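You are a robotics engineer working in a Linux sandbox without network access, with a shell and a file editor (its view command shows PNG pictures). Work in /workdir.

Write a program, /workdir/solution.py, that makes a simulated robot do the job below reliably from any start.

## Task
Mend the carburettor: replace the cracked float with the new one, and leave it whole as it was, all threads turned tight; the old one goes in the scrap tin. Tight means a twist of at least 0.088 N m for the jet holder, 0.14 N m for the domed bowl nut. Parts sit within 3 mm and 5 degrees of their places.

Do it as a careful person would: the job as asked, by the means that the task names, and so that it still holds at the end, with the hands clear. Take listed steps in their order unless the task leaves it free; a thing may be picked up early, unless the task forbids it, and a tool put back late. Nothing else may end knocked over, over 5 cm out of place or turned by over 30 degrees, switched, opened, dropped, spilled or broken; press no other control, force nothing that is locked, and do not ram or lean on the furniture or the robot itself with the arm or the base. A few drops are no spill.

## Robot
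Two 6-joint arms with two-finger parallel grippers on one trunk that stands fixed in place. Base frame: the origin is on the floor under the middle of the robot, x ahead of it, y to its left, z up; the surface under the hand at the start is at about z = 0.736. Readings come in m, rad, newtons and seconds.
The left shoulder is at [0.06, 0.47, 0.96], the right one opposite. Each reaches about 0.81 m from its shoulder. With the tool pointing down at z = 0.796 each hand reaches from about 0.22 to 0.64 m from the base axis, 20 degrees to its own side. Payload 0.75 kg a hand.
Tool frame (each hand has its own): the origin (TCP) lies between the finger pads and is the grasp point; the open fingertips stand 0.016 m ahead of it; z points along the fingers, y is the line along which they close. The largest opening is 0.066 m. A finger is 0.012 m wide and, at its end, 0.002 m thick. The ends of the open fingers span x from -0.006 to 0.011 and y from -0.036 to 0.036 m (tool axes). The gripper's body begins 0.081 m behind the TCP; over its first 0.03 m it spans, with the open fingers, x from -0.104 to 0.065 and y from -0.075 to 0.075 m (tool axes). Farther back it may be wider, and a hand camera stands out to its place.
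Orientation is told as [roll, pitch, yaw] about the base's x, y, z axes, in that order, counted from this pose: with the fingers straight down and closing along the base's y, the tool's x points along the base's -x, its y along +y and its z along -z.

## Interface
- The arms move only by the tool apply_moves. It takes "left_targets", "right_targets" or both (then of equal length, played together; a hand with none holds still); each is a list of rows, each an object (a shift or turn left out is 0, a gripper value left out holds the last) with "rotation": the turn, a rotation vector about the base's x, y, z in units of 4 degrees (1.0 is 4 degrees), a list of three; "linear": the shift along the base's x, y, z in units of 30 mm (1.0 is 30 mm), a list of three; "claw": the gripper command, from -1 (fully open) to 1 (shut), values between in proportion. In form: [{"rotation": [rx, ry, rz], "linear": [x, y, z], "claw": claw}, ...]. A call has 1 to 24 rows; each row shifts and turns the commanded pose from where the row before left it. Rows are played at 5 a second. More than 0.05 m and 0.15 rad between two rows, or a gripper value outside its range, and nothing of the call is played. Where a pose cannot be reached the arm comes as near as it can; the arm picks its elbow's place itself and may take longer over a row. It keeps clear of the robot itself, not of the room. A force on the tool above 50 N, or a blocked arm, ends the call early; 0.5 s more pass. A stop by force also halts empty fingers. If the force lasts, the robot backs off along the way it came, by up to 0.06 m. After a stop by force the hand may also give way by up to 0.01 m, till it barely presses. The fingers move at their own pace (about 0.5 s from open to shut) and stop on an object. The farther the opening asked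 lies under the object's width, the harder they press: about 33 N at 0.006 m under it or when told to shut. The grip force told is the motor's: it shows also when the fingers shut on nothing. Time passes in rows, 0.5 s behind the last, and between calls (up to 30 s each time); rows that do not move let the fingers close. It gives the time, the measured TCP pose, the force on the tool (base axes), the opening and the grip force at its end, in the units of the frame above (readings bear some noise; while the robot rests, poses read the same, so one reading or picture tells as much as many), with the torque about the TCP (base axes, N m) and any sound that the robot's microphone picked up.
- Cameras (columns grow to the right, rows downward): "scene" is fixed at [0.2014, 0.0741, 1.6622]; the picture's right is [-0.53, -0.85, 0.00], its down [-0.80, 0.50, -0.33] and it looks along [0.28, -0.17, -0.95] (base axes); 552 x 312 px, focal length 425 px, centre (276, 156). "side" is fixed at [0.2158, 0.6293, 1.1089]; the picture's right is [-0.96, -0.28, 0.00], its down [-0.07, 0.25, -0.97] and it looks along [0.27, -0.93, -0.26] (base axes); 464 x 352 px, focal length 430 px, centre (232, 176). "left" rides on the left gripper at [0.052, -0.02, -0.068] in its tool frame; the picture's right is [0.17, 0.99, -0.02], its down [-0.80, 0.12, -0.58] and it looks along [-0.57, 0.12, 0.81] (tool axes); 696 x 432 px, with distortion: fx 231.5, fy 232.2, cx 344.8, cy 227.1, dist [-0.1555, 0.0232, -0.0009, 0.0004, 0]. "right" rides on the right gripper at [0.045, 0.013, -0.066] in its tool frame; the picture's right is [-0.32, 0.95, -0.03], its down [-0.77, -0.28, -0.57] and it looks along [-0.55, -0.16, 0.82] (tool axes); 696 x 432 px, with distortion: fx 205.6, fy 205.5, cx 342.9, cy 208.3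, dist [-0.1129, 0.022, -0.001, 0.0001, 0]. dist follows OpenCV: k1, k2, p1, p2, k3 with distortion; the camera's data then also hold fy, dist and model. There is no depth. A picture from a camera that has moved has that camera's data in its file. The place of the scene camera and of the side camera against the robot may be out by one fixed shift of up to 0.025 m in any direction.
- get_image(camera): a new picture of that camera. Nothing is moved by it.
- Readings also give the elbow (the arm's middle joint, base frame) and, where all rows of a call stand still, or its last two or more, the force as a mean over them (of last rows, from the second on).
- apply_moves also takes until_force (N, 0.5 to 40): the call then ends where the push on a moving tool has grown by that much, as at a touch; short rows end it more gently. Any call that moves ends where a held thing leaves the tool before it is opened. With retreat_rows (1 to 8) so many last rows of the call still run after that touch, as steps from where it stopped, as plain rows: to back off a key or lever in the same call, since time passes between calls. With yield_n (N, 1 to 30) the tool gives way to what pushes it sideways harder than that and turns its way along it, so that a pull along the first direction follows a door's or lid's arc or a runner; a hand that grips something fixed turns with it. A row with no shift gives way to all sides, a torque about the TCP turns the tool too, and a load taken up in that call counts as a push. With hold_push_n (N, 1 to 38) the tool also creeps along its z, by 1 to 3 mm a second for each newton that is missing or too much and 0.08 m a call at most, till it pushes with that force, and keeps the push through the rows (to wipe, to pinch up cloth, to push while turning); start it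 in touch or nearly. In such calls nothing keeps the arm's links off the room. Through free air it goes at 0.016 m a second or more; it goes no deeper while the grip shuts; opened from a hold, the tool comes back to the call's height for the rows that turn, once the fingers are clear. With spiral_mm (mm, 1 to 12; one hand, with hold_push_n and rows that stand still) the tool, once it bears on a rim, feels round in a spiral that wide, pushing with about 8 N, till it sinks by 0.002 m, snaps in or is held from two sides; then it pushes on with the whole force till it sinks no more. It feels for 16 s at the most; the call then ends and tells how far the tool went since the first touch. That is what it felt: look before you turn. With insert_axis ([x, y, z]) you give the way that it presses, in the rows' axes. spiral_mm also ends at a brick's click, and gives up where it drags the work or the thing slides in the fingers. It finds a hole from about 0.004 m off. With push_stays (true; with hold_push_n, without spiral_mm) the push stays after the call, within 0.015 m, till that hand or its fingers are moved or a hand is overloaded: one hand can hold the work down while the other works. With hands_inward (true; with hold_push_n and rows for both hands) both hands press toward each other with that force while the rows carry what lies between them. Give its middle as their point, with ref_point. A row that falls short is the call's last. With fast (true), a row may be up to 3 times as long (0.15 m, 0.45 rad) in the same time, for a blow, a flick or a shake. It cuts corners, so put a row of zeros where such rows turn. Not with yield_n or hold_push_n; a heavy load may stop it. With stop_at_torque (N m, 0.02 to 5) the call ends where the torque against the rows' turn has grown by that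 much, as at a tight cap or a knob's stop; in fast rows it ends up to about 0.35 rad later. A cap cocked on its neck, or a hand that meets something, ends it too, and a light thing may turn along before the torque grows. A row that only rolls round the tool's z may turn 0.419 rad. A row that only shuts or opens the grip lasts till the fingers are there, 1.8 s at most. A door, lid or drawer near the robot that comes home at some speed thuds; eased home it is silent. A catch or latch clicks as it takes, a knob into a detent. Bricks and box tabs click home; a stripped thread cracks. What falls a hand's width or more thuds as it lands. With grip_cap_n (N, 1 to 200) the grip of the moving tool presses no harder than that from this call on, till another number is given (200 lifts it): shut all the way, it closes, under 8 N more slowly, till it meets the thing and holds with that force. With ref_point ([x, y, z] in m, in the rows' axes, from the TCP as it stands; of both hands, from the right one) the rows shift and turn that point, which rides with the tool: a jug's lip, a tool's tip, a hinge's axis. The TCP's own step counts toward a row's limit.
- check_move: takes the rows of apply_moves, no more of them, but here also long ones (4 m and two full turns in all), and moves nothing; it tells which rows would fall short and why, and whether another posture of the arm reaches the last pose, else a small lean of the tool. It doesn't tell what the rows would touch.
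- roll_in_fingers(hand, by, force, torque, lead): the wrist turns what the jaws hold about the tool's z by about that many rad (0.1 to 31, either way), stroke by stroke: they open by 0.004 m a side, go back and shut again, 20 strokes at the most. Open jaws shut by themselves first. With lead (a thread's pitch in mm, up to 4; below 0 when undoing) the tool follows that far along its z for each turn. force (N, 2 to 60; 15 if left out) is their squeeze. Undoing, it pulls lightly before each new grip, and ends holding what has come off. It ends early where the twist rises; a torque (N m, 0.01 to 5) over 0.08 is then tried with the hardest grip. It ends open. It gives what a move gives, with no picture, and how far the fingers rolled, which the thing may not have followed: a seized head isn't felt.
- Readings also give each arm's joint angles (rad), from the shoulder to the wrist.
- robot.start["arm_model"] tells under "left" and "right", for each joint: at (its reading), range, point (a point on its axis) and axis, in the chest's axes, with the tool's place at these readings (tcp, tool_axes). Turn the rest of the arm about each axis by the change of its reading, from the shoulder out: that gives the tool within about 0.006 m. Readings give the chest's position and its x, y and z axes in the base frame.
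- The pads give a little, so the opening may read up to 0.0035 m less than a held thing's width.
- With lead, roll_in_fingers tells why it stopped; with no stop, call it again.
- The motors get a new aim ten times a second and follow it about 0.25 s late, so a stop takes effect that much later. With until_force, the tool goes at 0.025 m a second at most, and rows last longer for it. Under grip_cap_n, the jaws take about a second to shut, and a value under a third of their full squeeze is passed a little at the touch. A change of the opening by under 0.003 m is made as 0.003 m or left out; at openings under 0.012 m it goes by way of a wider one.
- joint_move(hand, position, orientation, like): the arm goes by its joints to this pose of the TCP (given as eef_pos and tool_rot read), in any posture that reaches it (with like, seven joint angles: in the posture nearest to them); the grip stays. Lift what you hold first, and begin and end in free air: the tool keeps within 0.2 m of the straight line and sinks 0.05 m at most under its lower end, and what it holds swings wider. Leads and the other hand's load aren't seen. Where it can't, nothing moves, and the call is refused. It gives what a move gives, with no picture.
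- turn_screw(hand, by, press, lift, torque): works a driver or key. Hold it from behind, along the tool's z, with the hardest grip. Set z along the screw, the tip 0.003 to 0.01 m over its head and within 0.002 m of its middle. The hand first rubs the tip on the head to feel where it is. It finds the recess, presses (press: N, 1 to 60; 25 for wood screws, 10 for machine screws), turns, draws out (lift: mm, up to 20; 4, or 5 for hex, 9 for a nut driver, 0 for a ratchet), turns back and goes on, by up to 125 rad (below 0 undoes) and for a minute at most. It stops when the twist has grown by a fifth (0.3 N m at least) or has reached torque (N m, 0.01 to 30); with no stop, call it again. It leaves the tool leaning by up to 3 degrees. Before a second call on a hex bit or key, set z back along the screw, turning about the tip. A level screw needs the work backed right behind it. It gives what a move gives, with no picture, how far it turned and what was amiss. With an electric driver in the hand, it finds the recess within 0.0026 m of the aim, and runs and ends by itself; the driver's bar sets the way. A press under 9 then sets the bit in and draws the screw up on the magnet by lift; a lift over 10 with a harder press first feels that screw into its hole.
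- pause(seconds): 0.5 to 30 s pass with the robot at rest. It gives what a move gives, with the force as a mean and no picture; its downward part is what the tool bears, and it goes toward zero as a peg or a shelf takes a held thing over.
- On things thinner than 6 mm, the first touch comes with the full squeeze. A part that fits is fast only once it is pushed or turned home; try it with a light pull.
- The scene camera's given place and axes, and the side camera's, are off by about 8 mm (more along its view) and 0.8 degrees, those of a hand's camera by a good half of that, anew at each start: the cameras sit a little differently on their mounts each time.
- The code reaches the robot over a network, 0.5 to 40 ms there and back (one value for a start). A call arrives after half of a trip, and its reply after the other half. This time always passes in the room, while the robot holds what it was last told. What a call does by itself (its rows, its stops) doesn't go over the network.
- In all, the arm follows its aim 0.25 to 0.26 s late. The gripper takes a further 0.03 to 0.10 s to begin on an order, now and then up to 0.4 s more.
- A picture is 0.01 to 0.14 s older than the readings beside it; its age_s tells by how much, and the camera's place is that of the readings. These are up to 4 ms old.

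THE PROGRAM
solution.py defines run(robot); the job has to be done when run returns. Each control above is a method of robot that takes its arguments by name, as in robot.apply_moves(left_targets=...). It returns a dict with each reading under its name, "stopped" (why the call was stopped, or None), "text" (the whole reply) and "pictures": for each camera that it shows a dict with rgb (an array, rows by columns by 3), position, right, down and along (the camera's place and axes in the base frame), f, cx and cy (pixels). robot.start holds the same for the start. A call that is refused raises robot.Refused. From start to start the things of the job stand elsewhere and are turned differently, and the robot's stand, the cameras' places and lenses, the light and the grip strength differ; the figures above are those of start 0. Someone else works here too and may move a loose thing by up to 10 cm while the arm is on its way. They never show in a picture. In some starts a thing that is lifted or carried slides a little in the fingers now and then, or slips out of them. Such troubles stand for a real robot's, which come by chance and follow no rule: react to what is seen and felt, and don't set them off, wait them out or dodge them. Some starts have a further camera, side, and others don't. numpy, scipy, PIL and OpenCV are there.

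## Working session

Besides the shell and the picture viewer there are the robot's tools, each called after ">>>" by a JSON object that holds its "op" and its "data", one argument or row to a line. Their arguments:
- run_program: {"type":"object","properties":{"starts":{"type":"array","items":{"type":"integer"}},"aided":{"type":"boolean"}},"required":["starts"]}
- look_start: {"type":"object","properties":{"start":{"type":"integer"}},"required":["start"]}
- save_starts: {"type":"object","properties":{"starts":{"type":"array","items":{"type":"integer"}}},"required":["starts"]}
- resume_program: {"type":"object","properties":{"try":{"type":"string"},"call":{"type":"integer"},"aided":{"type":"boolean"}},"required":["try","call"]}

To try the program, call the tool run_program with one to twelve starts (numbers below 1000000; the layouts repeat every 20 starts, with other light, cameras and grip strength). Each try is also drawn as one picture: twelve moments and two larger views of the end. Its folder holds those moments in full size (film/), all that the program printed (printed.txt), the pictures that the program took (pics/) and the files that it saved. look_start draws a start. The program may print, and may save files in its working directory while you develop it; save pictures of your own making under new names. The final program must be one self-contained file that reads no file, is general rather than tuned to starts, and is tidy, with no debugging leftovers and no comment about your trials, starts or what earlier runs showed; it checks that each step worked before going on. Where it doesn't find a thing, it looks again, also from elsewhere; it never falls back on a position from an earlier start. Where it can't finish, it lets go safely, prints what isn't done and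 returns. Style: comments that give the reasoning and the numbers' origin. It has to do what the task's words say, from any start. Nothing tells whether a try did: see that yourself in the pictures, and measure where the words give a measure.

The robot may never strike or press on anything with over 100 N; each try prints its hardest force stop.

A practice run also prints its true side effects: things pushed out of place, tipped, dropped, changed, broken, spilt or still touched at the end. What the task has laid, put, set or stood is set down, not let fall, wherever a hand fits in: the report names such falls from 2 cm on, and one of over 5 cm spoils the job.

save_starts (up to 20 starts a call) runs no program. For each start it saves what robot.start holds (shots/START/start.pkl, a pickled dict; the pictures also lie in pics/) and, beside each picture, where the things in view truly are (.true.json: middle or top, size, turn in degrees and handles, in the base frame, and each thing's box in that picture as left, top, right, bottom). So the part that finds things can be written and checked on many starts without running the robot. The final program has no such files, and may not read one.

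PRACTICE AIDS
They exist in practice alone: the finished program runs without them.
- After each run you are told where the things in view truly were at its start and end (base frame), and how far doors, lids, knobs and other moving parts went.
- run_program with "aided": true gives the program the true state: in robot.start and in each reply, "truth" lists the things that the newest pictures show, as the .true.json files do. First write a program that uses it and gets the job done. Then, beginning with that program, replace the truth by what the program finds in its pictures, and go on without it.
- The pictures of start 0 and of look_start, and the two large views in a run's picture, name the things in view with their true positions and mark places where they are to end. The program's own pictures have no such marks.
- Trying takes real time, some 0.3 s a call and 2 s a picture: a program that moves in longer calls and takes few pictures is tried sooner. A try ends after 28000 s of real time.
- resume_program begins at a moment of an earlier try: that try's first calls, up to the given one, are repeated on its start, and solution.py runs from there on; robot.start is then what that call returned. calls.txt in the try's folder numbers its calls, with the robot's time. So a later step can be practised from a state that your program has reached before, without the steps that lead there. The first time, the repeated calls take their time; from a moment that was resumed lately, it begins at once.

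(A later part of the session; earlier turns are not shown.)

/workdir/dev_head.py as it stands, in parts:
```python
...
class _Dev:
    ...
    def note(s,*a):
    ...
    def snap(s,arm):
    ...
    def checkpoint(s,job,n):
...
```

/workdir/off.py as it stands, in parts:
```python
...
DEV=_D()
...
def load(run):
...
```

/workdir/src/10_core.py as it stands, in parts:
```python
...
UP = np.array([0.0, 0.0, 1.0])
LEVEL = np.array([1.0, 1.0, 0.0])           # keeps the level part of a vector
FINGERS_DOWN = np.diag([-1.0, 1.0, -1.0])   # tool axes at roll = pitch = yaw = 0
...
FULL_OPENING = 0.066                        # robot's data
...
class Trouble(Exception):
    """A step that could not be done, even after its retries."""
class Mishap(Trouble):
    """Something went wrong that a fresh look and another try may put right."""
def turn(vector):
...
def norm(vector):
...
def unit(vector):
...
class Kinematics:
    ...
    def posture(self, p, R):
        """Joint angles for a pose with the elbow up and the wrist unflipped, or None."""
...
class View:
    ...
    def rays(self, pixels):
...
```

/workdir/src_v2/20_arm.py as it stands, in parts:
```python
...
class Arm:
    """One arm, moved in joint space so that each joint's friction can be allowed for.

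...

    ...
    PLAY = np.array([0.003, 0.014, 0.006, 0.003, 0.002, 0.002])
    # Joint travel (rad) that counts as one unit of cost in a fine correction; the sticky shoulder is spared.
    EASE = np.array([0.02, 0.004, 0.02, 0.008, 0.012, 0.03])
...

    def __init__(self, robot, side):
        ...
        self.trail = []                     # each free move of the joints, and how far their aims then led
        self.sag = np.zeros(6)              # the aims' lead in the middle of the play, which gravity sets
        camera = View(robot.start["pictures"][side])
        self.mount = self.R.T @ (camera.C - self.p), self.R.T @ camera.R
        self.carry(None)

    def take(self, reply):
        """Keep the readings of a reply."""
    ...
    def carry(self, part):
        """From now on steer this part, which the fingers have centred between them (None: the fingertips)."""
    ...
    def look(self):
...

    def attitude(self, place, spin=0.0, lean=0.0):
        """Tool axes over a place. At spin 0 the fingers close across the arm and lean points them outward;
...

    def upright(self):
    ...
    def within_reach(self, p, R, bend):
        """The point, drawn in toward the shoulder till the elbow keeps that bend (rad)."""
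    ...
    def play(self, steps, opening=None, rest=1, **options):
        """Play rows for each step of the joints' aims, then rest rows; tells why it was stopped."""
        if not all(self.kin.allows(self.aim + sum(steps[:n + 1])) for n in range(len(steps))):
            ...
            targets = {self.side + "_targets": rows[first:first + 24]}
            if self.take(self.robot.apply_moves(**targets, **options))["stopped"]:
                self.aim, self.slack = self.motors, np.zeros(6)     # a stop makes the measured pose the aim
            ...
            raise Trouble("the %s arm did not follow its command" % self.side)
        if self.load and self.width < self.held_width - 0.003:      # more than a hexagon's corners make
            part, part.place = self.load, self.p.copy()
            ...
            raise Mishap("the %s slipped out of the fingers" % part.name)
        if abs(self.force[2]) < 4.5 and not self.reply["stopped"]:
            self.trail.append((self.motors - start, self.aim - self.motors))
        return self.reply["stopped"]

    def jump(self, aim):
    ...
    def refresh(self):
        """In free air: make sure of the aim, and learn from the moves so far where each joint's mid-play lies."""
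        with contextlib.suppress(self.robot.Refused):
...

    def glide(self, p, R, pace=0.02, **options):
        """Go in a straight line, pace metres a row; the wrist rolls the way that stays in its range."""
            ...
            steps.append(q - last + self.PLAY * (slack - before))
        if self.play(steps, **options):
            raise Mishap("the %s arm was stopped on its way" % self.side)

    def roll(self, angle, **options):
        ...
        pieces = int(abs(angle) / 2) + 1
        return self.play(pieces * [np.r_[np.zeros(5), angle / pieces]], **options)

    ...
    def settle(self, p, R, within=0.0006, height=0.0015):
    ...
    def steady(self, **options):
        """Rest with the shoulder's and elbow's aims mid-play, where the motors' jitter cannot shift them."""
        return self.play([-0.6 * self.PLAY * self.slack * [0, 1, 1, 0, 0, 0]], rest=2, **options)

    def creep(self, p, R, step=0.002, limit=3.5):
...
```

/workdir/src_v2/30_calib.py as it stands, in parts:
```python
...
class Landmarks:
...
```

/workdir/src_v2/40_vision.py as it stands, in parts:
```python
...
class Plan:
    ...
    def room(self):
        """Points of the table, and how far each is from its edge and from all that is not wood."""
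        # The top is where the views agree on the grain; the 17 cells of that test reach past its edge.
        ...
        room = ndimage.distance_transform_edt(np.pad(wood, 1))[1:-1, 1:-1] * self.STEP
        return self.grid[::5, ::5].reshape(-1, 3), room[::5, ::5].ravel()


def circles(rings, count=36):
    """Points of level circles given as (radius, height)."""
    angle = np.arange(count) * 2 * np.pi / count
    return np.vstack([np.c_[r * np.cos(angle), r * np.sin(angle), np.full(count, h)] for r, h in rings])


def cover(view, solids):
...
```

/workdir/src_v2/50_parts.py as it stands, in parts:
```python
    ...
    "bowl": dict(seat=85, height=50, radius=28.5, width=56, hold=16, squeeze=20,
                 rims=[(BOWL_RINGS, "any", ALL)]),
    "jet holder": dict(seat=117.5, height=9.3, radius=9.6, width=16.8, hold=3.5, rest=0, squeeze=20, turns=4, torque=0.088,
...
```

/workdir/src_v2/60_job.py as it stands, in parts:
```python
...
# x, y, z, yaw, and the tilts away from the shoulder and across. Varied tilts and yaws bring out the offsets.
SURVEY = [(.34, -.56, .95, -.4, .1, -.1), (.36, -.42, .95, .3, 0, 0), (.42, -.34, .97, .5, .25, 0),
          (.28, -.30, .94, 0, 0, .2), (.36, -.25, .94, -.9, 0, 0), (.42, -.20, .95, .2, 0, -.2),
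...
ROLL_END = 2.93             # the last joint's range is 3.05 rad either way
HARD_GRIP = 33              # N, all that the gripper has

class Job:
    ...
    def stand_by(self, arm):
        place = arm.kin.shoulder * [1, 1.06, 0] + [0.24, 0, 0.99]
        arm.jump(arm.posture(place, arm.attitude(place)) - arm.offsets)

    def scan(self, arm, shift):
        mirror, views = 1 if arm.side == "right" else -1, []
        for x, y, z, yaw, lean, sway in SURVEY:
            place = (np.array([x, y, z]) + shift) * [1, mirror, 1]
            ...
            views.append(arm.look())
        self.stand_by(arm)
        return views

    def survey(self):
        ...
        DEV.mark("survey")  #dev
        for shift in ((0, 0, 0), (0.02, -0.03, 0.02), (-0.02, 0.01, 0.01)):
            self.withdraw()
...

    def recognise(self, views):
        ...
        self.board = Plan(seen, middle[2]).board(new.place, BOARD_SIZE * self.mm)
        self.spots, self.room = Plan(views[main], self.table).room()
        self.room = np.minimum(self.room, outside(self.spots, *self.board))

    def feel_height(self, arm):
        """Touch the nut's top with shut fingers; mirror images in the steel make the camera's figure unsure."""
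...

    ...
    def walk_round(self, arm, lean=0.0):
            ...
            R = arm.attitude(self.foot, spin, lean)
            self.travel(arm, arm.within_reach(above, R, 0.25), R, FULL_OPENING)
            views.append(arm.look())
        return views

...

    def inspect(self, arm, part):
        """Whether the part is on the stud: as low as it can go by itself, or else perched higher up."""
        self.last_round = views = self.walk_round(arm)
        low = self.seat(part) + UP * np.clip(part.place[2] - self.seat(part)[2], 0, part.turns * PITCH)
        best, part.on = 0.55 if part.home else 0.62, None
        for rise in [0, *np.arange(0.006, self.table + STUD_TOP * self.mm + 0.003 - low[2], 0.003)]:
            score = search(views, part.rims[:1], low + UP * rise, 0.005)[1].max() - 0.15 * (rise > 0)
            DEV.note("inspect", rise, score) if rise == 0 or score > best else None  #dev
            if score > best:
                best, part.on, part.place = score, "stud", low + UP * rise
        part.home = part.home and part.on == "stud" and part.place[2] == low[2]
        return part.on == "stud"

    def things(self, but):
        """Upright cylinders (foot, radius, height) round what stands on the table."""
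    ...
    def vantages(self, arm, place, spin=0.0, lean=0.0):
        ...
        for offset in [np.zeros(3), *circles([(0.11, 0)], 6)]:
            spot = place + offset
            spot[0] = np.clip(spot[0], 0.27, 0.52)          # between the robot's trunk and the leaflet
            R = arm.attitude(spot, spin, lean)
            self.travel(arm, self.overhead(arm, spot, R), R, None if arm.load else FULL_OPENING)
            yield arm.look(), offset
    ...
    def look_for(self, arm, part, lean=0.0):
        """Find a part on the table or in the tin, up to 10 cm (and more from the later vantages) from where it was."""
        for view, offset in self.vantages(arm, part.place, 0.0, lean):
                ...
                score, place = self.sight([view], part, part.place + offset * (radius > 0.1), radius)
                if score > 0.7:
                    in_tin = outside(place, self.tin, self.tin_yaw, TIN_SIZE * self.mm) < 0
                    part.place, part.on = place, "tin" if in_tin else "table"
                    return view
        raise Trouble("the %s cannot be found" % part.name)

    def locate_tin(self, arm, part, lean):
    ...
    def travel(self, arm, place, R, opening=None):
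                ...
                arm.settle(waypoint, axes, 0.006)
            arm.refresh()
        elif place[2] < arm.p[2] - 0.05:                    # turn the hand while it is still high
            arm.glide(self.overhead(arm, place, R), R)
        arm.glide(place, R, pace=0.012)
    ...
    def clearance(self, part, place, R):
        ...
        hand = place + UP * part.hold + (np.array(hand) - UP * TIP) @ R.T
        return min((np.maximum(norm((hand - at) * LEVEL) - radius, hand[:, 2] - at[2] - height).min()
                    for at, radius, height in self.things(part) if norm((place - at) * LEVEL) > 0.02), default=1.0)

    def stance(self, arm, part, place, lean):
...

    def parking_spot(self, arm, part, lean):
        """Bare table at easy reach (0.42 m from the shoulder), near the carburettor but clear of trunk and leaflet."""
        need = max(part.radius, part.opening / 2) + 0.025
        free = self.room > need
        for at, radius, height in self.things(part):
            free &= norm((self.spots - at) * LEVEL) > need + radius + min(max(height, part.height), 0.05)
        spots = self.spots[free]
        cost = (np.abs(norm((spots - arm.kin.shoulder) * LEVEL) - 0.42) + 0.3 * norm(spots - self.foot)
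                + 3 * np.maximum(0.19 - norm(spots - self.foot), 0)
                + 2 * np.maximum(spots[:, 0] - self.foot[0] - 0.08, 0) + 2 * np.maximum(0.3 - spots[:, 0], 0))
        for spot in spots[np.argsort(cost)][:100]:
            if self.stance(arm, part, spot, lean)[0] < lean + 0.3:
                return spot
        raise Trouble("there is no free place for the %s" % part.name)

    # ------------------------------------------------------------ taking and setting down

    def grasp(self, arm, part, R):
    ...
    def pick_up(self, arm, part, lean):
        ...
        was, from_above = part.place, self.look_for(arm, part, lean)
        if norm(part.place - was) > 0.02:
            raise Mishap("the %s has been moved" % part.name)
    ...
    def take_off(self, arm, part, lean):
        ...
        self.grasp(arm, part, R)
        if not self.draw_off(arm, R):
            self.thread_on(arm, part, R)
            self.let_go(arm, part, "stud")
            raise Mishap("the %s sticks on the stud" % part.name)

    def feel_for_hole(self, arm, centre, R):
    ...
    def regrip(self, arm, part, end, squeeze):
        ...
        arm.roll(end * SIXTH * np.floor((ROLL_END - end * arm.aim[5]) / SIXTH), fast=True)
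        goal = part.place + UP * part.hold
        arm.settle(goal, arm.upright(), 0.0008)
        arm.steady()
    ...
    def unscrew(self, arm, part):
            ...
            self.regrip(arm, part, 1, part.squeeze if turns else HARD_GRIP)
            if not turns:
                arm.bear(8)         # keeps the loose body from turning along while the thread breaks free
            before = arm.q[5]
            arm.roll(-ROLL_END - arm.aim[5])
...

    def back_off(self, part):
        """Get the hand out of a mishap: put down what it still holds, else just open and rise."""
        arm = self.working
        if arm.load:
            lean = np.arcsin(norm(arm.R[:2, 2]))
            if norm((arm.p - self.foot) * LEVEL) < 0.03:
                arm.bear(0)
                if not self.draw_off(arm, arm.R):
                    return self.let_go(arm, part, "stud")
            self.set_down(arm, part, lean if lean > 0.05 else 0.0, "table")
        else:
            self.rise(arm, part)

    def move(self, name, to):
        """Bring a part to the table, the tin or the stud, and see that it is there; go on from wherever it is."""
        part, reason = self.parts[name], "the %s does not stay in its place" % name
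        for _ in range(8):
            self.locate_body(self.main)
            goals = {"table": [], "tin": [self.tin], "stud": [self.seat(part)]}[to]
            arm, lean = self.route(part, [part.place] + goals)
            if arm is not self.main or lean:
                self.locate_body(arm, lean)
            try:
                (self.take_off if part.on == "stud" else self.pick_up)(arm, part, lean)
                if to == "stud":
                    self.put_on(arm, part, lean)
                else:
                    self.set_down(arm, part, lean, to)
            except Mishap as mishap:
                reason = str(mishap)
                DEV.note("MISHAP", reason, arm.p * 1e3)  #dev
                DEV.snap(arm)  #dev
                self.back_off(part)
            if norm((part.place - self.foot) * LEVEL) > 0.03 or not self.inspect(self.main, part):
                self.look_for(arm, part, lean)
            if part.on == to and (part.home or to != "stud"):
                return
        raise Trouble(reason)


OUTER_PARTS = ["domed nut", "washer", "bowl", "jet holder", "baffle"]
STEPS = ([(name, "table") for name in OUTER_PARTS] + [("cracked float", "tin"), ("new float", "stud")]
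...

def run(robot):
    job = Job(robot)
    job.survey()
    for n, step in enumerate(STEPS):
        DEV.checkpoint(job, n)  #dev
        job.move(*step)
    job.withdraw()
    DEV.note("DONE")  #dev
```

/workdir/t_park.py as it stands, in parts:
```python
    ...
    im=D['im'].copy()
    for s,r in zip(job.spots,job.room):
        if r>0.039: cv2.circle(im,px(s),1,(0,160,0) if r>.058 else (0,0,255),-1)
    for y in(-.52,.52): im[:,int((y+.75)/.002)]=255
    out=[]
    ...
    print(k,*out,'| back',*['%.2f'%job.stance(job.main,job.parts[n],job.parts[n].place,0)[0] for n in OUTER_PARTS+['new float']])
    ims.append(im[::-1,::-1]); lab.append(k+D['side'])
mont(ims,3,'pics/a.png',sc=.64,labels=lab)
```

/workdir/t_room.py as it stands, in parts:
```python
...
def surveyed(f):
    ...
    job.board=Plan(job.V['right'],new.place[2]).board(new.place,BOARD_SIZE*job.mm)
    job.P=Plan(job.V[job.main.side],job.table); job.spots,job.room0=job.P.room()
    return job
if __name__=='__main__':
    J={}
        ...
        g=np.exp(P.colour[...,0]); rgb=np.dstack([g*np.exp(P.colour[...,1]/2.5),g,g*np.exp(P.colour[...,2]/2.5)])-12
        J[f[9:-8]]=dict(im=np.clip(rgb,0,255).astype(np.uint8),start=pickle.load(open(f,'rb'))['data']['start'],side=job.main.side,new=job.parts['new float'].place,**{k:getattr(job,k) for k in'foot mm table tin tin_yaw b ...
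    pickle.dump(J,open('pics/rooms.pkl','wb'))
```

```bash
cd /workdir && cat > ed.py <<'E'
def sub(f,a,b,n=1):
    s=open('/workdir/src/'+f).read(); assert s.count(a)==n,(a,s.count(a)); open('/workdir/src/'+f,'w').write(s.replace(a,b))
def between(f,a,b,new):
    s=open('/workdir/src/'+f).read(); assert s.count(a)==1,a; i=s.index(a); j=s.index(b,i+1) if b else len(s); open('/workdir/src/'+f,'w').write(s[:i]+new+s[j:])
E
python3 - <<'E'
from ed import *
A='20_arm.py'; J='60_job.py'
sub(A,'''        self.sag = np.zeros(6)              # the aims' lead in the middle of the play, which gravity sets
''','''        self.sag = self.SAG.copy()
''')
sub(A,'''    # Joint travel (rad) that counts''','''    # The aims' lead (rad) in the middle of the play, which gravity sets: the centimetre that the tool hangs low.
    SAG = np.array([0, -0.02, -0.006, 0, 0, 0])
    # Joint travel (rad) that counts''')
sub(A,'''        self.carry(None)

    def take(''','''        self.top_ray = self.R.T @ camera.rays([(camera.K[0, 2], 0)])[0]
        self.carry(None)

    def take(''')
sub(A,'''    def attitude(self''','''    def stand_back(self, R, drop, margin):
        """The shift of the hand that brings into view what lies drop below it, and margin all round."""
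        lens, ray, back = R @ (self.mount[0] - self.point), R @ self.top_ray, unit(R[:, 0] * LEVEL)
        nearest = lens - ray * (lens[2] + drop) / ray[2]
        return back * max(margin - nearest @ back, 0)

    def attitude(self''')
between(A,'''            if self.take(self.robot.apply_moves(''','''        if self.load and self.width <''','''            stopped = self.take(self.robot.apply_moves(**targets, **options))["stopped"]
            if np.abs(self.aim - self.motors).max() > 0.3:
                stopped = "a row fell short"
            if stopped:
                DEV.note("STOP", stopped)  #dev
                self.aim, self.slack = self.motors + self.sag, np.zeros(6)
                self.refresh()
                break
        else:
            if abs(self.force[2]) < 4.5:
                self.trail.append((self.motors - start, self.aim - self.motors))
''')
sub(A,'''        if abs(self.force[2]) < 4.5 and not self.reply["stopped"]:
            self.trail.append((self.motors - start, self.aim - self.motors))
        return self.reply["stopped"]
''','''        if stopped and "left the tool" not in stopped:          # what was only touched may leave the tool too
            raise Mishap("the %s arm was stopped on its way" % self.side)
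''')
sub(A,'then rest rows; tells why it was stopped.','then rest rows, and check that the load is still held.')
sub(A,'''        if self.play(steps, **options):
            raise Mishap("the %s arm was stopped on its way" % self.side)
''','''        self.play(steps, **options)
''')
sub(A,'        return self.play(','        self.play(',3)
sub(A,'''        self.play([-0.6 * self.PLAY * self.slack * [0, 1, 1, 0, 0, 0]], rest=2, **options)
''','''        self.play([(self.motors + self.sag - self.aim) * [0, 0.7, 0.5, 0, 0, 0]], rest=2, **options)
''')
sub(A,"In free air: make sure of the aim","Make sure of the aim")
sub(A,"Rest with the shoulder's and elbow's aims mid-play","Rest with the shoulder's and elbow's aims near mid-play")
sub('50_parts.py','rims=[(BOWL_RINGS, "any", ALL)]),','rims=[(BOWL_RINGS, "any", ALL), ([(3.3, 50)], "dark", ALL)]),')

sub(J,'[(.34, -.56, .95, -.4, .1, -.1), (.36, -.42,','[(.36, -.50, .95, -.4, .1, -.1), (.36, -.42,')
sub(J,'''HARD_GRIP = 33 ''','''SIDE_LIMIT = 0.5            # a wall may stand by the bench: the hands go out little farther than the shoulders
HARD_GRIP = 33 ''')
sub(J,'''        place = arm.kin.shoulder * [1, 1.06, 0] + [0.24, 0, 0.99]
''','''        place = arm.kin.shoulder * LEVEL + [0.24, 0, 0.99]
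''')
between(J,'''        for x, y, z, yaw, lean, sway in SURVEY:''','''        self.stand_by(arm)
        return views''','''        back = norm(arm.stand_back(FINGERS_DOWN, 0.2, 0.07))
        # A narrow lens leaves gaps, so it takes a second row of pictures on its way home, from farther back.
        for (x, y, z, yaw, lean, sway), back in [(pose, 0) for pose in SURVEY] + [
                (pose, back) for pose in SURVEY[::-1] if back > 0.04]:
            place = (np.array([x, y, z]) + shift) * [1, mirror, 1]
            outward = unit((place - arm.kin.shoulder) * LEVEL)
            R = turn(lean * np.cross(outward, UP) + sway * mirror * outward) @ turn(UP * yaw * mirror) @ FINGERS_DOWN
            arm.glide(place - back * outward, R, pace=0.03, rest=4)
            views.append(arm.look())
''')
sub(J,'(0.02, -0.03, 0.02), (-0.02, 0.01, 0.01)','(0.02, 0, 0.02), (-0.03, 0.02, 0.01)')
sub(J,'''        self.spots, self.room = Plan(views[main], self.table).room()
        self.room = np.minimum(self.room, outside(self.spots, *self.board))
''','''        spots, rooms = zip(*(Plan(seen, self.table).room() for seen in views.values()))
        self.lay_out(spots[0], np.max(rooms, axis=0))

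    def lay_out(self, spots, room):
        """Keep the spots where a part might stand, each with its distance from the nearest edge or pin."""
        centre, yaw, size = self.board
        beyond = outside(spots, *self.board)
        # A pin stands up to 4 cm in from each corner of the board.
        from_pins = norm((np.abs((spots - centre) @ turn(UP * yaw)) - size / 2) * LEVEL) - 0.04
        self.room = np.where(beyond < 0, np.minimum(-beyond, from_pins), np.minimum(beyond, room))
        self.spots = spots + np.outer(beyond < 0, UP * size[2])
''')
sub(J,'''            self.travel(arm, arm.within_reach(above, R, 0.25), R, FULL_OPENING)
''','''            self.travel(arm, arm.within_reach(above + arm.stand_back(R, 0.09, 0.035), R, 0.25), R, FULL_OPENING)
''')
sub(J,'''            spot = place + offset
            spot[0] = np.clip(spot[0], 0.27, 0.52)          # between the robot's trunk and the leaflet
            R = arm.attitude(spot, spin, lean)
''','''            R = arm.attitude(place + offset, spin, lean)
            spot = place + offset + arm.stand_back(R, 0.18, 0.07)
            spot[:2] = np.clip(spot[:2], (0.25, -SIDE_LIMIT), (0.52, SIDE_LIMIT))       # between trunk and leaflet
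''')
sub(J,'if score > 0.7:','if score > (0.7 if radius > 0.1 else 0.62):')
between(J,'''    def parking_spot(''','''    # ------------------------------------------------------------ taking and''','''    def parking_spot(self, arm, part, lean):
        """A free spot at easy reach (0.42 m from the shoulder), near the carburettor but clear of trunk and leaflet.
        The fixed table is liked better than the loose board."""
        need = max(part.radius, part.opening / 2) + 0.022
        free = (self.room > need) & (np.abs(self.spots[:, 1]) < SIDE_LIMIT)
        for at, radius, height in self.things(part):
            free &= norm((self.spots - at) * LEVEL) > need + radius + min(max(height, part.height), 0.04)
        spots = self.spots[free]
        cost = (np.abs(norm((spots - arm.kin.shoulder) * LEVEL) - 0.42) + 0.3 * norm(spots - self.foot)
                + 3 * np.maximum(0.19 - norm(spots - self.foot), 0) + 0.1 * (spots[:, 2] > self.table)
                + 2 * np.maximum(spots[:, 0] - self.foot[0] - 0.1, 0) + 2 * np.maximum(0.3 - spots[:, 0], 0))
        for spot in spots[np.argsort(cost)][:300]:
            if self.stance(arm, part, spot, lean)[0] < lean + 0.3:
                return spot
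        raise Trouble("there is no free place for the %s" % part.name)

''')
sub(J,'''        if not self.draw_off(arm, R):
            self.thread_on(arm, part, R)
            self.let_go(arm, part, "stud")
            raise Mishap("the %s sticks on the stud" % part.name)
''','''        for angle in (0.6, -1.2, 1.2, -1.2, 0.6):
            if self.draw_off(arm, R):
                return
            arm.bear(-2)            # a part that binds on the stud comes loose when twisted under a light pull
            if not lean:
                arm.roll(angle)
                R = arm.upright()
        self.thread_on(arm, part, R)
        self.let_go(arm, part, "stud")
        raise Mishap("the %s sticks on the stud" % part.name)
''')
sub(J,'''        goal = part.place + UP * part.hold
        arm.settle(goal, arm.upright(), 0.0008)''','''        arm.refresh()
        goal = part.place + UP * part.hold
        arm.settle(goal, arm.upright(), 0.0008)''')
sub(J,'''            if not turns:
                arm.bear(8)         # keeps the loose body from turning along while the thread breaks free
''','''            arm.bear(1 if turns else 8)         # keeps the loose body from turning along while the thread breaks free
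''')
E
grep -n "shoulder\|limits" src/10_core.py | head -3; python3 - <<'E'
import os; os.chdir('/workdir')
from off import *
st=pickle.load(open('shots/0/start.pkl','rb')); a=Arm(types.SimpleNamespace(start=st),'right'); print(a.kin.limits)
for p in ([.25,-.47,.92],[.25,-.5,.92],[.25,-.3,.92],[.25,0,.92]):
    p=np.array(p); print(a.posture(p,a.attitude(p)))
for l in (0,.2,.4,.7): R=a.attitude(p,0,l); print(l,a.stand_back(R,.18,.07),a.stand_back(R,.09,.035))
a=Arm(types.SimpleNamespace(start=pickle.load(open('runs/020_start117/log.pkl','rb'))['data']['start']),'left')
for l in (0,.2,.4,.7): R=a.attitude(p,0,l); print(l,norm(a.stand_back(R,.18,.07)),norm(a.stand_back(R,.09,.035)))
E
```

```text
57:        self.limits = np.array(model["range"])[MOVING]
62:        self.shoulder, self.origin = self.points[1], np.zeros(3)
84:        return bool(np.all((q > self.limits[:, 0]) & (q < self.limits[:, 1])) and q[4] > 0.15)
[[-3.05  3.05]
 [-1.82  1.22]
 [ 0.03  3.11]
 [-3.05  3.05]
 [-1.83  2.2 ]
 [-3.05  3.05]]
[-0.   -0.48  2.46 -0.    1.16 -0.  ]
[-0.16 -0.47  2.45 -0.    1.16 -0.  ]
[ 0.73 -0.24  2.27 -0.    1.12 -0.  ]
[ 1.19  0.56  1.17 -0.    1.41 -0.  ]
0 [-0. -0.  0.] [-0. -0.  0.]
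0.2 [-0. -0. -0.] [-0. -0. -0.]
0.4 [-0.01 -0.04 -0.  ] [-0. -0. -0.]
0.7 [-0.04 -0.09 -0.  ] [-0.   -0.01 -0.  ]
0 0.06988016816131092 0.017456404536791092
0.2 0.10711325633235452 0.034988667295967585
0.4 0.1494926991331694 0.05407201252261635
0.7 0.2381624113528772 0.09176821990045375
```

```bash
cd /workdir && python3 - <<'E'
from ed import *
A='20_arm.py'; J='60_job.py'
sub(A,'''        if stopped and "left the tool" not in stopped:          # what was only touched may leave the tool too
''','''        if stopped:
''')
between(J,'''    def inspect(self''','''    def things(self''','''    def inspect(self, arm, part):
        """Score and place of a part on the stud: as low as it can go by itself, or (less likely) perched higher up."""
        self.last_round = views = self.walk_round(arm)
        low = self.seat(part) + UP * np.clip(part.place[2] - self.seat(part)[2], 0, part.turns * PITCH)
        doubt = 0.3 if part.home else 0.15
        score, rise = max((search(views, part.rims[:1], low + UP * rise, 0.005)[1].max() - doubt * (rise > 0), rise)
                          for rise in [0, *np.arange(0.006, self.table + STUD_TOP * self.mm + 0.003 - low[2], 0.003)])
        DEV.note("inspect", rise, score)  #dev
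        part.home = part.home and score > 0.55 and not rise
        return score, low + UP * rise

''')
sub(J,'''                    in_tin = outside(place, self.tin, self.tin_yaw, TIN_SIZE * self.mm) < 0
                    part.place, part.on = place, "tin" if in_tin else "table"
                    return view
        raise Trouble("the %s cannot be found" % part.name)
''','''                    part.place, part.on = place, "table"
                    return view
        return None

    def lies_in_tin(self, view, part):
        view.hidden = view.hidden | cover(view, [part.place + circles([(part.radius, 0), (part.radius, part.height)])])
        score, tin, yaw = find_tin([view], np.r_[part.place[:2], self.table], 0.13, TIN_SIZE * self.mm)
        DEV.note("in tin", float(score), (tin - part.place) * 1e3)  #dev
        return score > 0.25 and outside(part.place, tin, yaw, TIN_SIZE * self.mm) < -part.radius / 2

    def track_down(self, arm, part, lean):
        """See where a part has got to. A doubtful match on the stud counts only if the table shows none."""
        at_stud = norm((part.place - self.foot) * LEVEL) < 0.03
        score, place = self.inspect(self.main, part) if at_stud else (0, None)
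        view = None if part.home or score > 0.72 else self.look_for(arm, part, lean)
        if view and part.name == "cracked float" and self.lies_in_tin(view, part):
            part.on = "tin"
        elif not view and score > 0.55:
            part.place, part.on = place, "stud"
        elif not view:
            raise Trouble("the %s cannot be found" % part.name)
''')
sub(J,'''"""Find a part on the table or in the tin, up to 10 cm (and more from the later vantages) from where it was."""''','''"""Find a loose part 10 cm round its last place (farther from the later vantages); gives the view or None."""''')
sub(J,'''        if norm(part.place - was) > 0.02:''','''        if not from_above or norm(part.place - was) > 0.02:''')
between(J,'''    def back_off(self''','''OUTER_PARTS =''','''    def back_off(self, part):
        """Get the hand out of a mishap: put down what it still holds, else just open and rise."""
        arm = self.working
        lean = np.arcsin(norm(arm.R[:2, 2]))
        for _ in range(3):
            with contextlib.suppress(Mishap):
                if not arm.load:
                    return self.rise(arm, part)
                if norm((arm.p - self.foot) * LEVEL) < 0.03:
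                    arm.bear(0)
                    if not self.draw_off(arm, arm.R):
                        return self.let_go(arm, part, "stud")
                return self.set_down(arm, part, lean if lean > 0.05 else 0.0, "table")
        raise Trouble("the %s hand cannot get clear of the %s" % (arm.side, part.name))

    def move(self, name, to):
        """Bring a part to the table, the tin or the stud, and see that it is there; go on from wherever it is."""
        part, reason = self.parts[name], "the %s does not stay in its place" % name
        for _ in range(10):
            self.locate_body(self.main)
            goals = {"table": [], "tin": [self.tin], "stud": [self.seat(part)]}[to]
            arm, lean = self.route(part, [part.place] + goals)
            if arm is not self.main or lean:
                self.locate_body(arm, lean)
            try:
                (self.take_off if part.on == "stud" else self.pick_up)(arm, part, lean)
                if to == "stud":
                    self.put_on(arm, part, lean)
                else:
                    self.set_down(arm, part, lean, to)
            except Mishap as mishap:
                reason = str(mishap)
                DEV.note("MISHAP", reason, arm.p * 1e3)  #dev
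                DEV.snap(arm)  #dev
                self.back_off(part)
            self.track_down(arm, part, lean)
            if part.on == to and (part.home or to != "stud"):
                return
        raise Trouble(reason)

    def finish(self):
        """Lower whatever is still held till something takes its weight, let go, and take the hands away."""
        arm = self.working
        if arm and arm.load:
            arm.creep(np.r_[arm.p[:2], self.table - 0.01], arm.R)
            self.let_go(arm, arm.load, None)
        if arm:
            arm.release(FULL_OPENING)
        self.withdraw()


''')
between(J,'def run(robot):',None,'''def run(robot):
    job, to_do = Job(robot), list(STEPS)
    try:
        job.survey()
        while to_do:
            DEV.checkpoint(job, len(STEPS) - len(to_do))  #dev
            job.move(*to_do[0])
            to_do.pop(0)
    except (Trouble, robot.Refused) as trouble:
        print("Stopped: %s. Not done: %s." % (trouble, ", ".join("%s to the %s" % step for step in to_do)))
        DEV.note(_tb.format_exc())  #dev
    try:
        job.finish()
    except (Trouble, robot.Refused) as trouble:
        print("The hands are not clear: %s." % trouble)
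    DEV.note("END", len(to_do))  #dev
''')
E
sed -i 's/^    job.room=np.minimum.*/    job.lay_out(job.spots,job.room0)/; s/(-.52,.52)/(-.5,.5)/' t_park.py; sed -i 's/job.spots,job.room0=job.P.room()/job.spots,job.room0=job.P.room(); job.room0=np.maximum(job.room0,Plan(job.V["left" if job.main.side=="right" else "right"],job.table).room()[1])/' t_room.py; python3 t_room.py; python3 t_park.py
python3 - <<'E'
import glob,json
for i in range(20):
    T={}
    for f in glob.glob('/workdir/shots/%d/pics/*.true.json'%i):
        j=json.load(open(f)); j=j if isinstance(j,list) else j.get('things',j)
        for o in j: T[o['name']]=o
    if i==0: print(T['float'])
    print(i,T['float'].get('tilt'),round((T['domed bowl nut']['centre'][2]-T['red fibre washer']['centre'][2])*1e3),end=' | ')
E
```

```text
start100 0.44,-0.29(0.00) 0.46,-0.35(0.00) 0.48,-0.46(0.00) 0.45,-0.23(0.00) 0.51,-0.31(0.00) | back 0.00 0.00 0.00 0.00 0.00 0.00
start101 0.48,-0.42(0.00) 0.48,-0.49(0.00) 0.54,-0.33(0.00) 0.28,-0.17(0.00) 0.42,-0.25(0.00) | back 0.00 0.00 0.00 0.00 0.00 0.26
start102 0.32,-0.19(0.03) 0.31,-0.25(0.00) 0.45,-0.45(0.00) 0.33,-0.31(0.00) 0.45,-0.14(0.00) | back 0.03 0.00 0.00 0.00 0.00 0.00
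start103 0.43,0.32(0.00) 0.43,0.39(0.00) 0.39,0.49(0.00) 0.37,0.34(0.00) 0.31,0.33(0.00) | back 0.00 0.00 0.00 0.00 0.00 inf
start104 0.46,-0.34(0.00) 0.47,-0.27(0.00) 0.47,-0.45(0.00) 0.51,-0.23(0.00) 0.37,-0.50(0.00) | back 0.00 0.00 0.00 0.00 0.00 0.00
start106 0.43,-0.27(0.00) 0.43,-0.34(0.00) 0.42,-0.45(0.00) 0.43,-0.21(0.00) 0.34,-0.29(0.00) | back 0.00 0.00 0.00 0.00 0.00 0.00
start113 0.37,-0.23(0.00) 0.48,-0.46(0.00) 0.32,0.02(0.00) 0.34,-0.17(0.10) 0.37,-0.32(0.00) | back 0.00 0.00 0.00 0.10 0.00 0.00
start114 0.46,0.34(0.00) 0.36,0.26(0.00) 0.48,0.45(0.00) 0.40,0.31(0.00) 0.30,0.24(0.03) | back 0.00 0.03 0.00 0.00 0.03 inf
start117 0.41,0.39(0.00) 0.41,0.46(0.00) 0.49,0.23(0.00) 0.46,0.34(0.00) 0.47,0.41(0.00) | back 0.00 0.00 0.00 0.00 0.00 0.00
start35 0.48,-0.47(0.00) 0.50,-0.36(0.00) 0.39,-0.41(0.00) 0.50,-0.30(0.00) 0.27,0.00(0.00) | back 0.00 0.00 0.00 0.00 0.00 0.20
start5 0.44,-0.29(0.00) 0.44,-0.35(0.00) 0.42,-0.46(0.00) 0.45,-0.23(0.00) 0.32,-0.42(0.00) | back 0.00 0.00 0.00 0.00 0.00 0.03
start8 0.45,0.31(0.00) 0.31,0.19(0.01) 0.48,0.41(0.00) 0.39,0.30(0.00) 0.33,0.25(0.00) | back 0.00 0.03 0.00 0.00 0.00 inf
{'name': 'float', 'centre': [0.272, -0.254, 0.752], 'size': [0.045, 0.045, 0.017], 'yaw': -121.0, 'tilt': 0, 'foot_top_z': [0.744, 0.761], 'box': [-34, -33, 88, 48]}
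0 0 9 | 1 0 9 | 2 0 9 | 3 0 9 | 4 0 8 | 5 0 9 | 6 0 9 | 7 0 9 | 8 0 9 | 9 0 9 | 10 0 9 | 11 0 9 | 12 0 9 | 13 0 9 | 14 0 9 | 15 0 9 | 16 0 9 | 17 0 9 | 18 0 9 | 19 0 9 | 
```

View /workdir/pics/a.png

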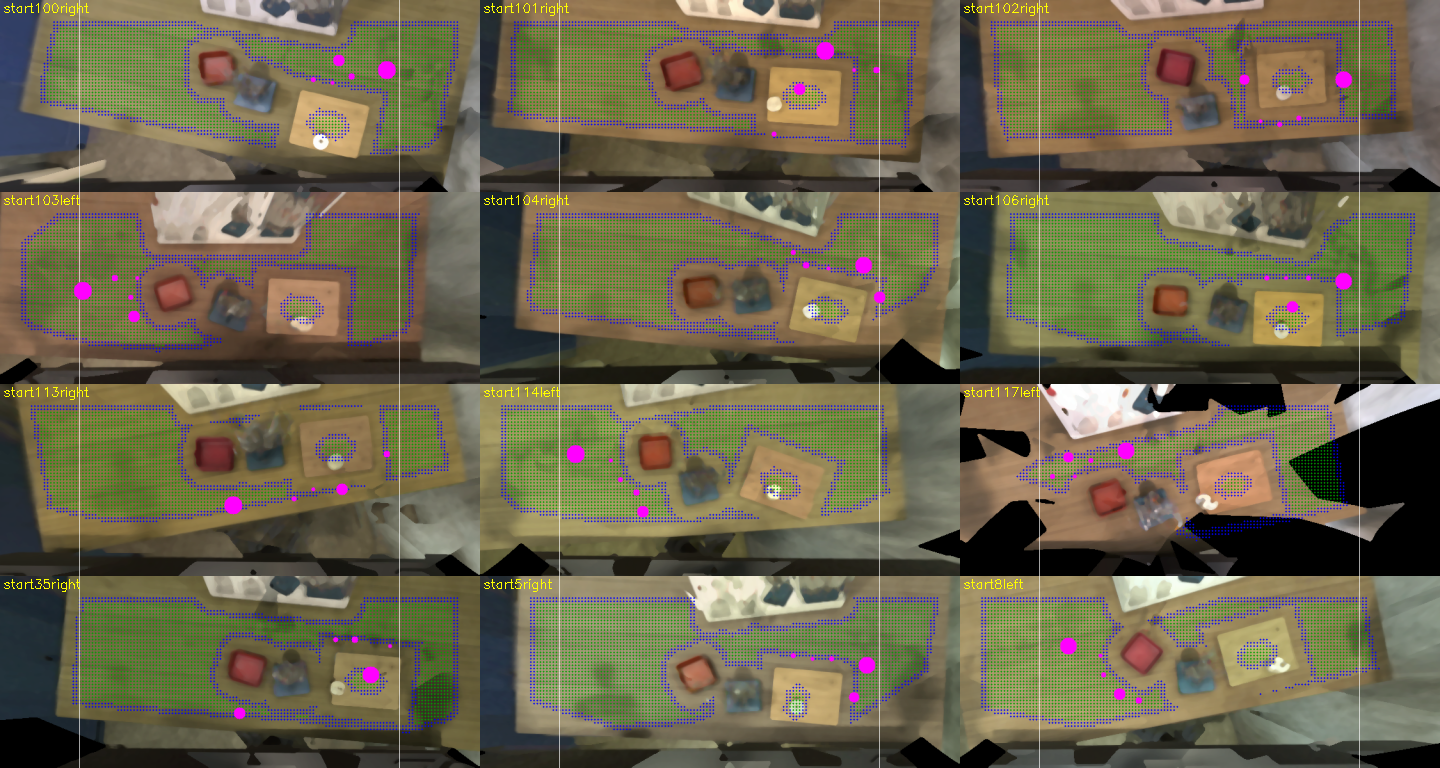

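```bash
cd /workdir && python3 - <<'E'
from ed import *
A='20_arm.py'; J='60_job.py'; V='40_vision.py'
sub(V,'''        return self.grid[::5, ::5].reshape(-1, 3), room[::5, ::5].ravel()
''','''        return self.grid[::5, ::5].reshape(-1, 3), room[::5, ::5].ravel()

    def leaflet(self, beyond, board):
        """Heights of the leaflet: the white area past x = beyond, which leans back 35 degrees from its front edge."""
        blue = self.colour[..., 0] + self.colour[..., 2] / 2.5
        white = (blue > np.percentile(blue, 70) + 0.6) & (self.grid[..., 0] > beyond) & (outside(self.grid, *board) > 0.02)
        behind = np.maximum.accumulate(ndimage.binary_opening(white, np.ones((1, 20))), axis=0)
        return np.minimum(np.cumsum(behind, axis=0) * self.STEP / np.tan(np.radians(35)), 0.22)
''')
sub(J,'''        spots, rooms = zip(*(Plan(seen, self.table).room() for seen in views.values()))
''','''        plans = [Plan(seen, self.table) for seen in views.values()]
        self.leaflet = np.max([plan.leaflet(self.foot[0] + 0.11, self.board) for plan in plans], axis=0)
        spots, rooms = zip(*(plan.room() for plan in plans))
''')
sub(J,'''        return min((np.maximum(norm((hand - at) * LEVEL) - radius, hand[:, 2] - at[2] - height).min()
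                    for at, radius, height in self.things(part) if norm((place - at) * LEVEL) > 0.02), default=1.0)
''','''        paper = ndimage.map_coordinates(self.leaflet, (hand - self.spots[0]).T[:2] / Plan.STEP, order=0, mode="nearest")
        gaps = [np.maximum(norm((hand - at) * LEVEL) - radius, hand[:, 2] - at[2] - height)
                for at, radius, height in self.things(part) if norm((place - at) * LEVEL) > 0.02]
        return np.min(gaps + [np.where(paper > 0, (hand[:, 2] - self.table - paper) / 2, 1.0)])
''')
sub(J,'''+ 0.1 * (spots[:, 2] > self.table)
''','''+ 0.06 * (spots[:, 2] > self.table)
                + np.maximum(0.06 - self.room[free], 0)
''')
E
python3 - <<'E'
s=open('/workdir/t_room.py').read()
s=s.replace("    return job\n","    job.leaflet=np.max([Plan(v,job.table).leaflet(job.foot[0]+.11,job.board) for v in job.V.values()],axis=0)\n    return job\n").replace("spots room0'","spots room0 leaflet'")
open('/workdir/t_room.py','w').write(s)
s=open('/workdir/t_park.py').read()
s=s.replace("    out=[]\n","    im[(job.leaflet>0)^ndimage.binary_erosion(job.leaflet>0,iterations=2)]=(255,0,0); out=[]\n")
s=s.replace("    ims.append(im","    print('    tin',[(a.side,round(l,2),np.round(job.stance(a,p,job.tin,l),2).tolist()) for p in [job.parts['cracked float']] for a,l in [job.route(p,[p.place,job.tin])]],'new',[(a.side,round(l,2),np.round(job.stance(a,new,new.place,l),2).tolist()) for a,l in [job.route(new,[new.place,job.seat(new)])]])\n    ims.append(im")
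open('/workdir/t_park.py','w').write(s)
E
python3 t_room.py; python3 t_park.py | sed 's/np.float64//g'
```

```text
start100 0.45,-0.31(0.00) 0.47,-0.37(0.00) 0.48,-0.48(0.00) 0.46,-0.25(0.00) 0.51,-0.21(0.00) | back 0.00 0.00 0.00 0.00 0.00 0.00
    tin [('left', (0.35), [0.38, -0.3])] new [('right', (0.0), [0.0, 0.0])]
start101 0.48,-0.44(0.00) 0.42,-0.25(0.00) 0.53,-0.35(0.00) 0.48,-0.50(0.00) 0.53,-0.24(0.00) | back 0.00 0.00 0.00 0.00 0.00 0.26
    tin [('left', (0.35), [0.35, 0.0])] new [('right', (0.0), [0.26, -2.6])]
start102 0.31,-0.19(0.03) 0.32,-0.25(0.00) 0.45,-0.45(0.00) 0.45,-0.32(0.00) 0.32,-0.31(0.00) | back 0.03 0.03 0.00 0.00 0.00 0.00
    tin [('left', (0.09), [0.19, -0.3])] new [('right', (0.0), [0.0, 0.0])]
start103 0.43,0.32(0.00) 0.43,0.39(0.00) 0.39,0.49(0.00) 0.37,0.34(0.00) 0.31,0.33(0.00) | back 0.00 0.00 0.00 0.00 0.00 inf
    tin [('left', (0.0), [0.0, 0.0])] new [('right', (0.0), [0.0, 0.0])]
start104 0.47,-0.36(0.00) 0.47,-0.29(0.00) 0.47,-0.47(0.00) 0.50,-0.24(0.00) 0.36,-0.35(0.00) | back 0.00 0.00 0.00 0.00 0.00 0.00
    tin [('right', (0.26), [0.7, 0.3])] new [('right', (0.0), [0.0, 0.0])]
start106 0.43,-0.27(0.00) 0.43,-0.34(0.00) 0.42,-0.45(0.00) 0.44,-0.21(0.00) 0.34,-0.29(0.00) | back 0.00 0.00 0.00 0.00 0.00 0.00
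    tin [('left', (0.26), [0.26, 0.0])] new [('right', (0.0), [0.0, 0.0])]
start113 0.36,-0.22(0.00) 0.48,-0.47(0.00) 0.32,0.02(0.00) 0.34,-0.16(0.10) 0.37,-0.32(0.00) | back 0.00 0.00 0.00 0.10 0.00 0.00
    tin [('left', (0.61), [0.61, 0.0])] new [('right', (0.09), [0.09, 0.0])]
start114 0.46,0.34(0.00) 0.36,0.26(0.00) 0.48,0.45(0.00) 0.40,0.31(0.00) 0.30,0.24(0.03) | back 0.00 0.03 0.00 0.00 0.03 inf
    tin [('left', (0.0), [0.0, 0.0])] new [('right', (0.26), [0.26, 0.0])]
start117 0.41,0.41(0.00) 0.45,0.35(0.00) 0.49,0.23(0.00) 0.41,0.47(0.00) 0.47,0.43(0.00) | back 0.00 0.00 0.00 0.00 0.00 0.00
    tin [('left', (0.0), [0.15, 0.3])] new [('left', (0.0), [0.0, 0.0])]
start35 0.48,-0.47(0.00) 0.50,-0.40(0.00) 0.39,-0.41(0.00) 0.50,-0.34(0.00) 0.27,0.00(0.00) | back 0.00 0.00 0.00 0.00 0.00 0.20
    tin [('right', (0.0), [0.08, 0.0])] new [('right', (0.0), [0.2, -2.0])]
start5 0.44,-0.29(0.00) 0.44,-0.35(0.00) 0.42,-0.46(0.00) 0.45,-0.23(0.00) 0.49,-0.38(0.00) | back 0.00 0.00 0.00 0.00 0.00 0.03
    tin [('left', (0.17), [0.17, 0.0])] new [('right', (0.0), [0.03, -0.3])]
start8 0.45,0.31(0.00) 0.31,0.19(0.01) 0.48,0.41(0.00) 0.39,0.30(0.00) 0.33,0.25(0.00) | back 0.00 0.03 0.00 0.00 0.00 inf
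    tin [('left', (0.0), [0.0, 0.0])] new [('right', (0.09), [0.09, 0.0])]
```

View /workdir/pics/a.png

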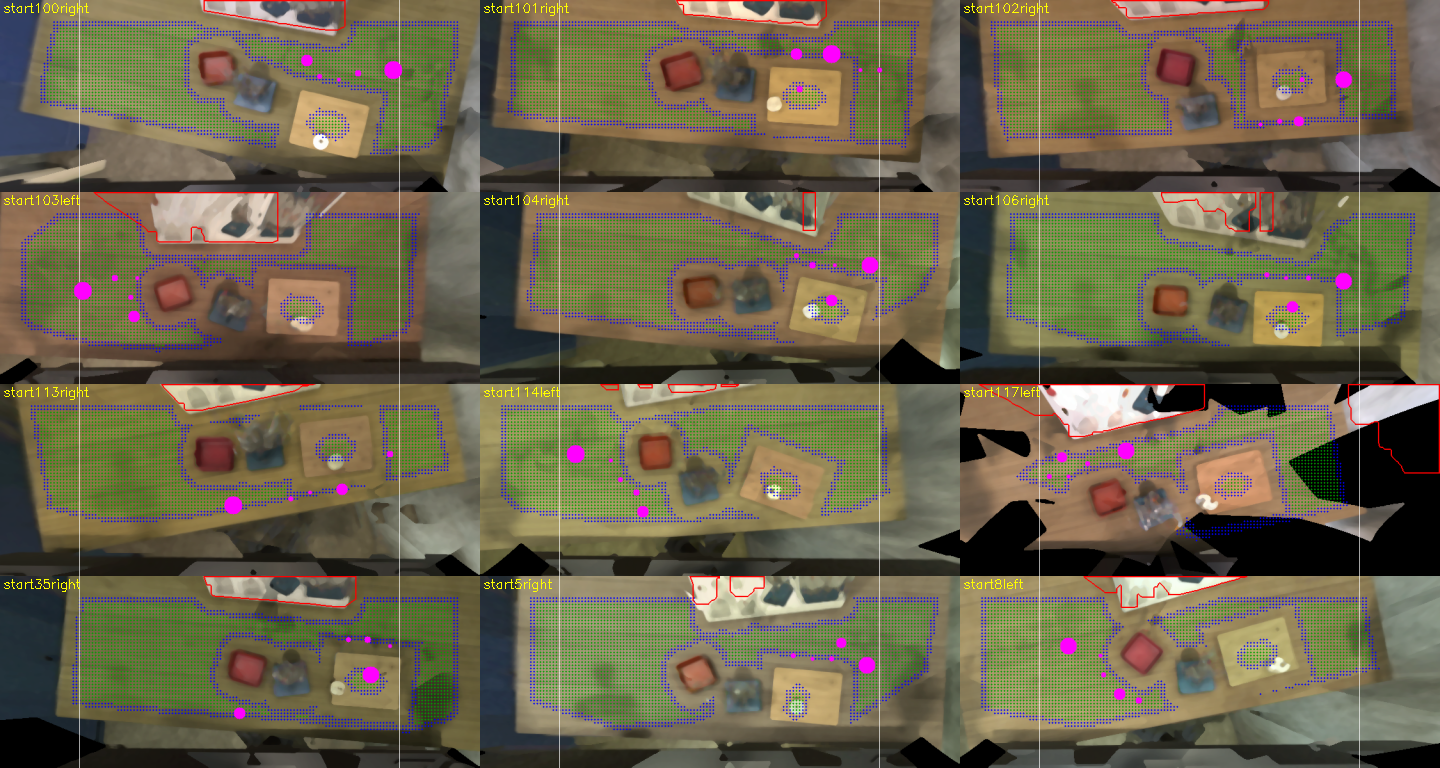

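```bash
cd /workdir && python3 - <<'E'
from ed import *
A='20_arm.py'; J='60_job.py'; V='40_vision.py'
between(V,'''        return self.grid[::5, ::5].reshape(-1, 3), room''','''def circles(''','''        return self.grid[::5, ::5], room[::5, ::5]


''')
sub(V,'"""Points of the table, and','"""Points of the table, a centimetre apart, and')
sub(J,'''        plans = [Plan(seen, self.table) for seen in views.values()]
        self.leaflet = np.max([plan.leaflet(self.foot[0] + 0.11, self.board) for plan in plans], axis=0)
        spots, rooms = zip(*(plan.room() for plan in plans))
''','''        spots, rooms = zip(*(Plan(seen, self.table).room() for seen in views.values()))
''')
between(J,'''    def lay_out(''','''    def feel_height''','''    def lay_out(self, spots, room):
        """Map where a part might stand, by each spot's distance from the nearest edge or pin, and the leaflet's height."""
        centre, yaw, size = self.board
        beyond = outside(spots, *self.board)
        # A pin stands up to 4 cm in from each corner of the board.
        from_pins = norm((np.abs((spots - centre) @ turn(UP * yaw)) - size / 2) * LEVEL) - 0.04
        self.room = np.where(beyond < 0, np.minimum(-beyond, from_pins), np.minimum(beyond, room))
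        self.spots = spots + (beyond < 0)[..., None] * UP * size[2]
        # What is not wood behind the other things is the leaflet; it rises 14 mm for each 10 from its front edge.
        paper = (room == 0) & (spots[..., 0] > self.foot[0] + 0.12) & (beyond > 0.02) & (norm(spots - self.tin) > 0.1)
        self.leaflet = np.minimum(0.014 * np.maximum.accumulate(paper).cumsum(0), 0.22)

''')
sub(J,'(hand - self.spots[0]).T[:2] / Plan.STEP','(hand - self.spots[0, 0]).T[:2] / 0.01')
s=open('/workdir/t_park.py').read()
s=s.replace("job.lay_out(job.spots,job.room0)","job.lay_out(job.spots.reshape(60,-1,3),job.room0.reshape(60,-1))").replace("zip(job.spots,job.room)","zip(job.spots.reshape(-1,3),job.room.ravel())").replace("im[(job.leaflet>0)^ndimage.binary_erosion(job.leaflet>0,iterations=2)]","L=np.kron(job.leaflet>0,np.ones((5,5)))>0; im[L^ndimage.binary_erosion(L,iterations=2)]")
open('/workdir/t_park.py','w').write(s)
E
python3 t_park.py | sed 's/np.float64//g' | cut -c1-110
```

```text
Traceback (most recent call last):
  File "/workdir/t_park.py", line 17, in <module>
    try: p.place=job.parking_spot(a,p,l); p.on='table'; cv2.circle(im,px(p.place),int(p.radius/.002),(255,0,255),-1); out.append('%.2f,%.2f(%.2f)'%(*p.place[:2],job.stance(a,p,p.place,l)[0]-l))
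                 ~~~~~~~~~~~~~~~~^^^^^^^
  File "SRC", line 1185, in parking_spot
ValueError: operands could not be broadcast together with shapes (60,150) (60,3) 
```

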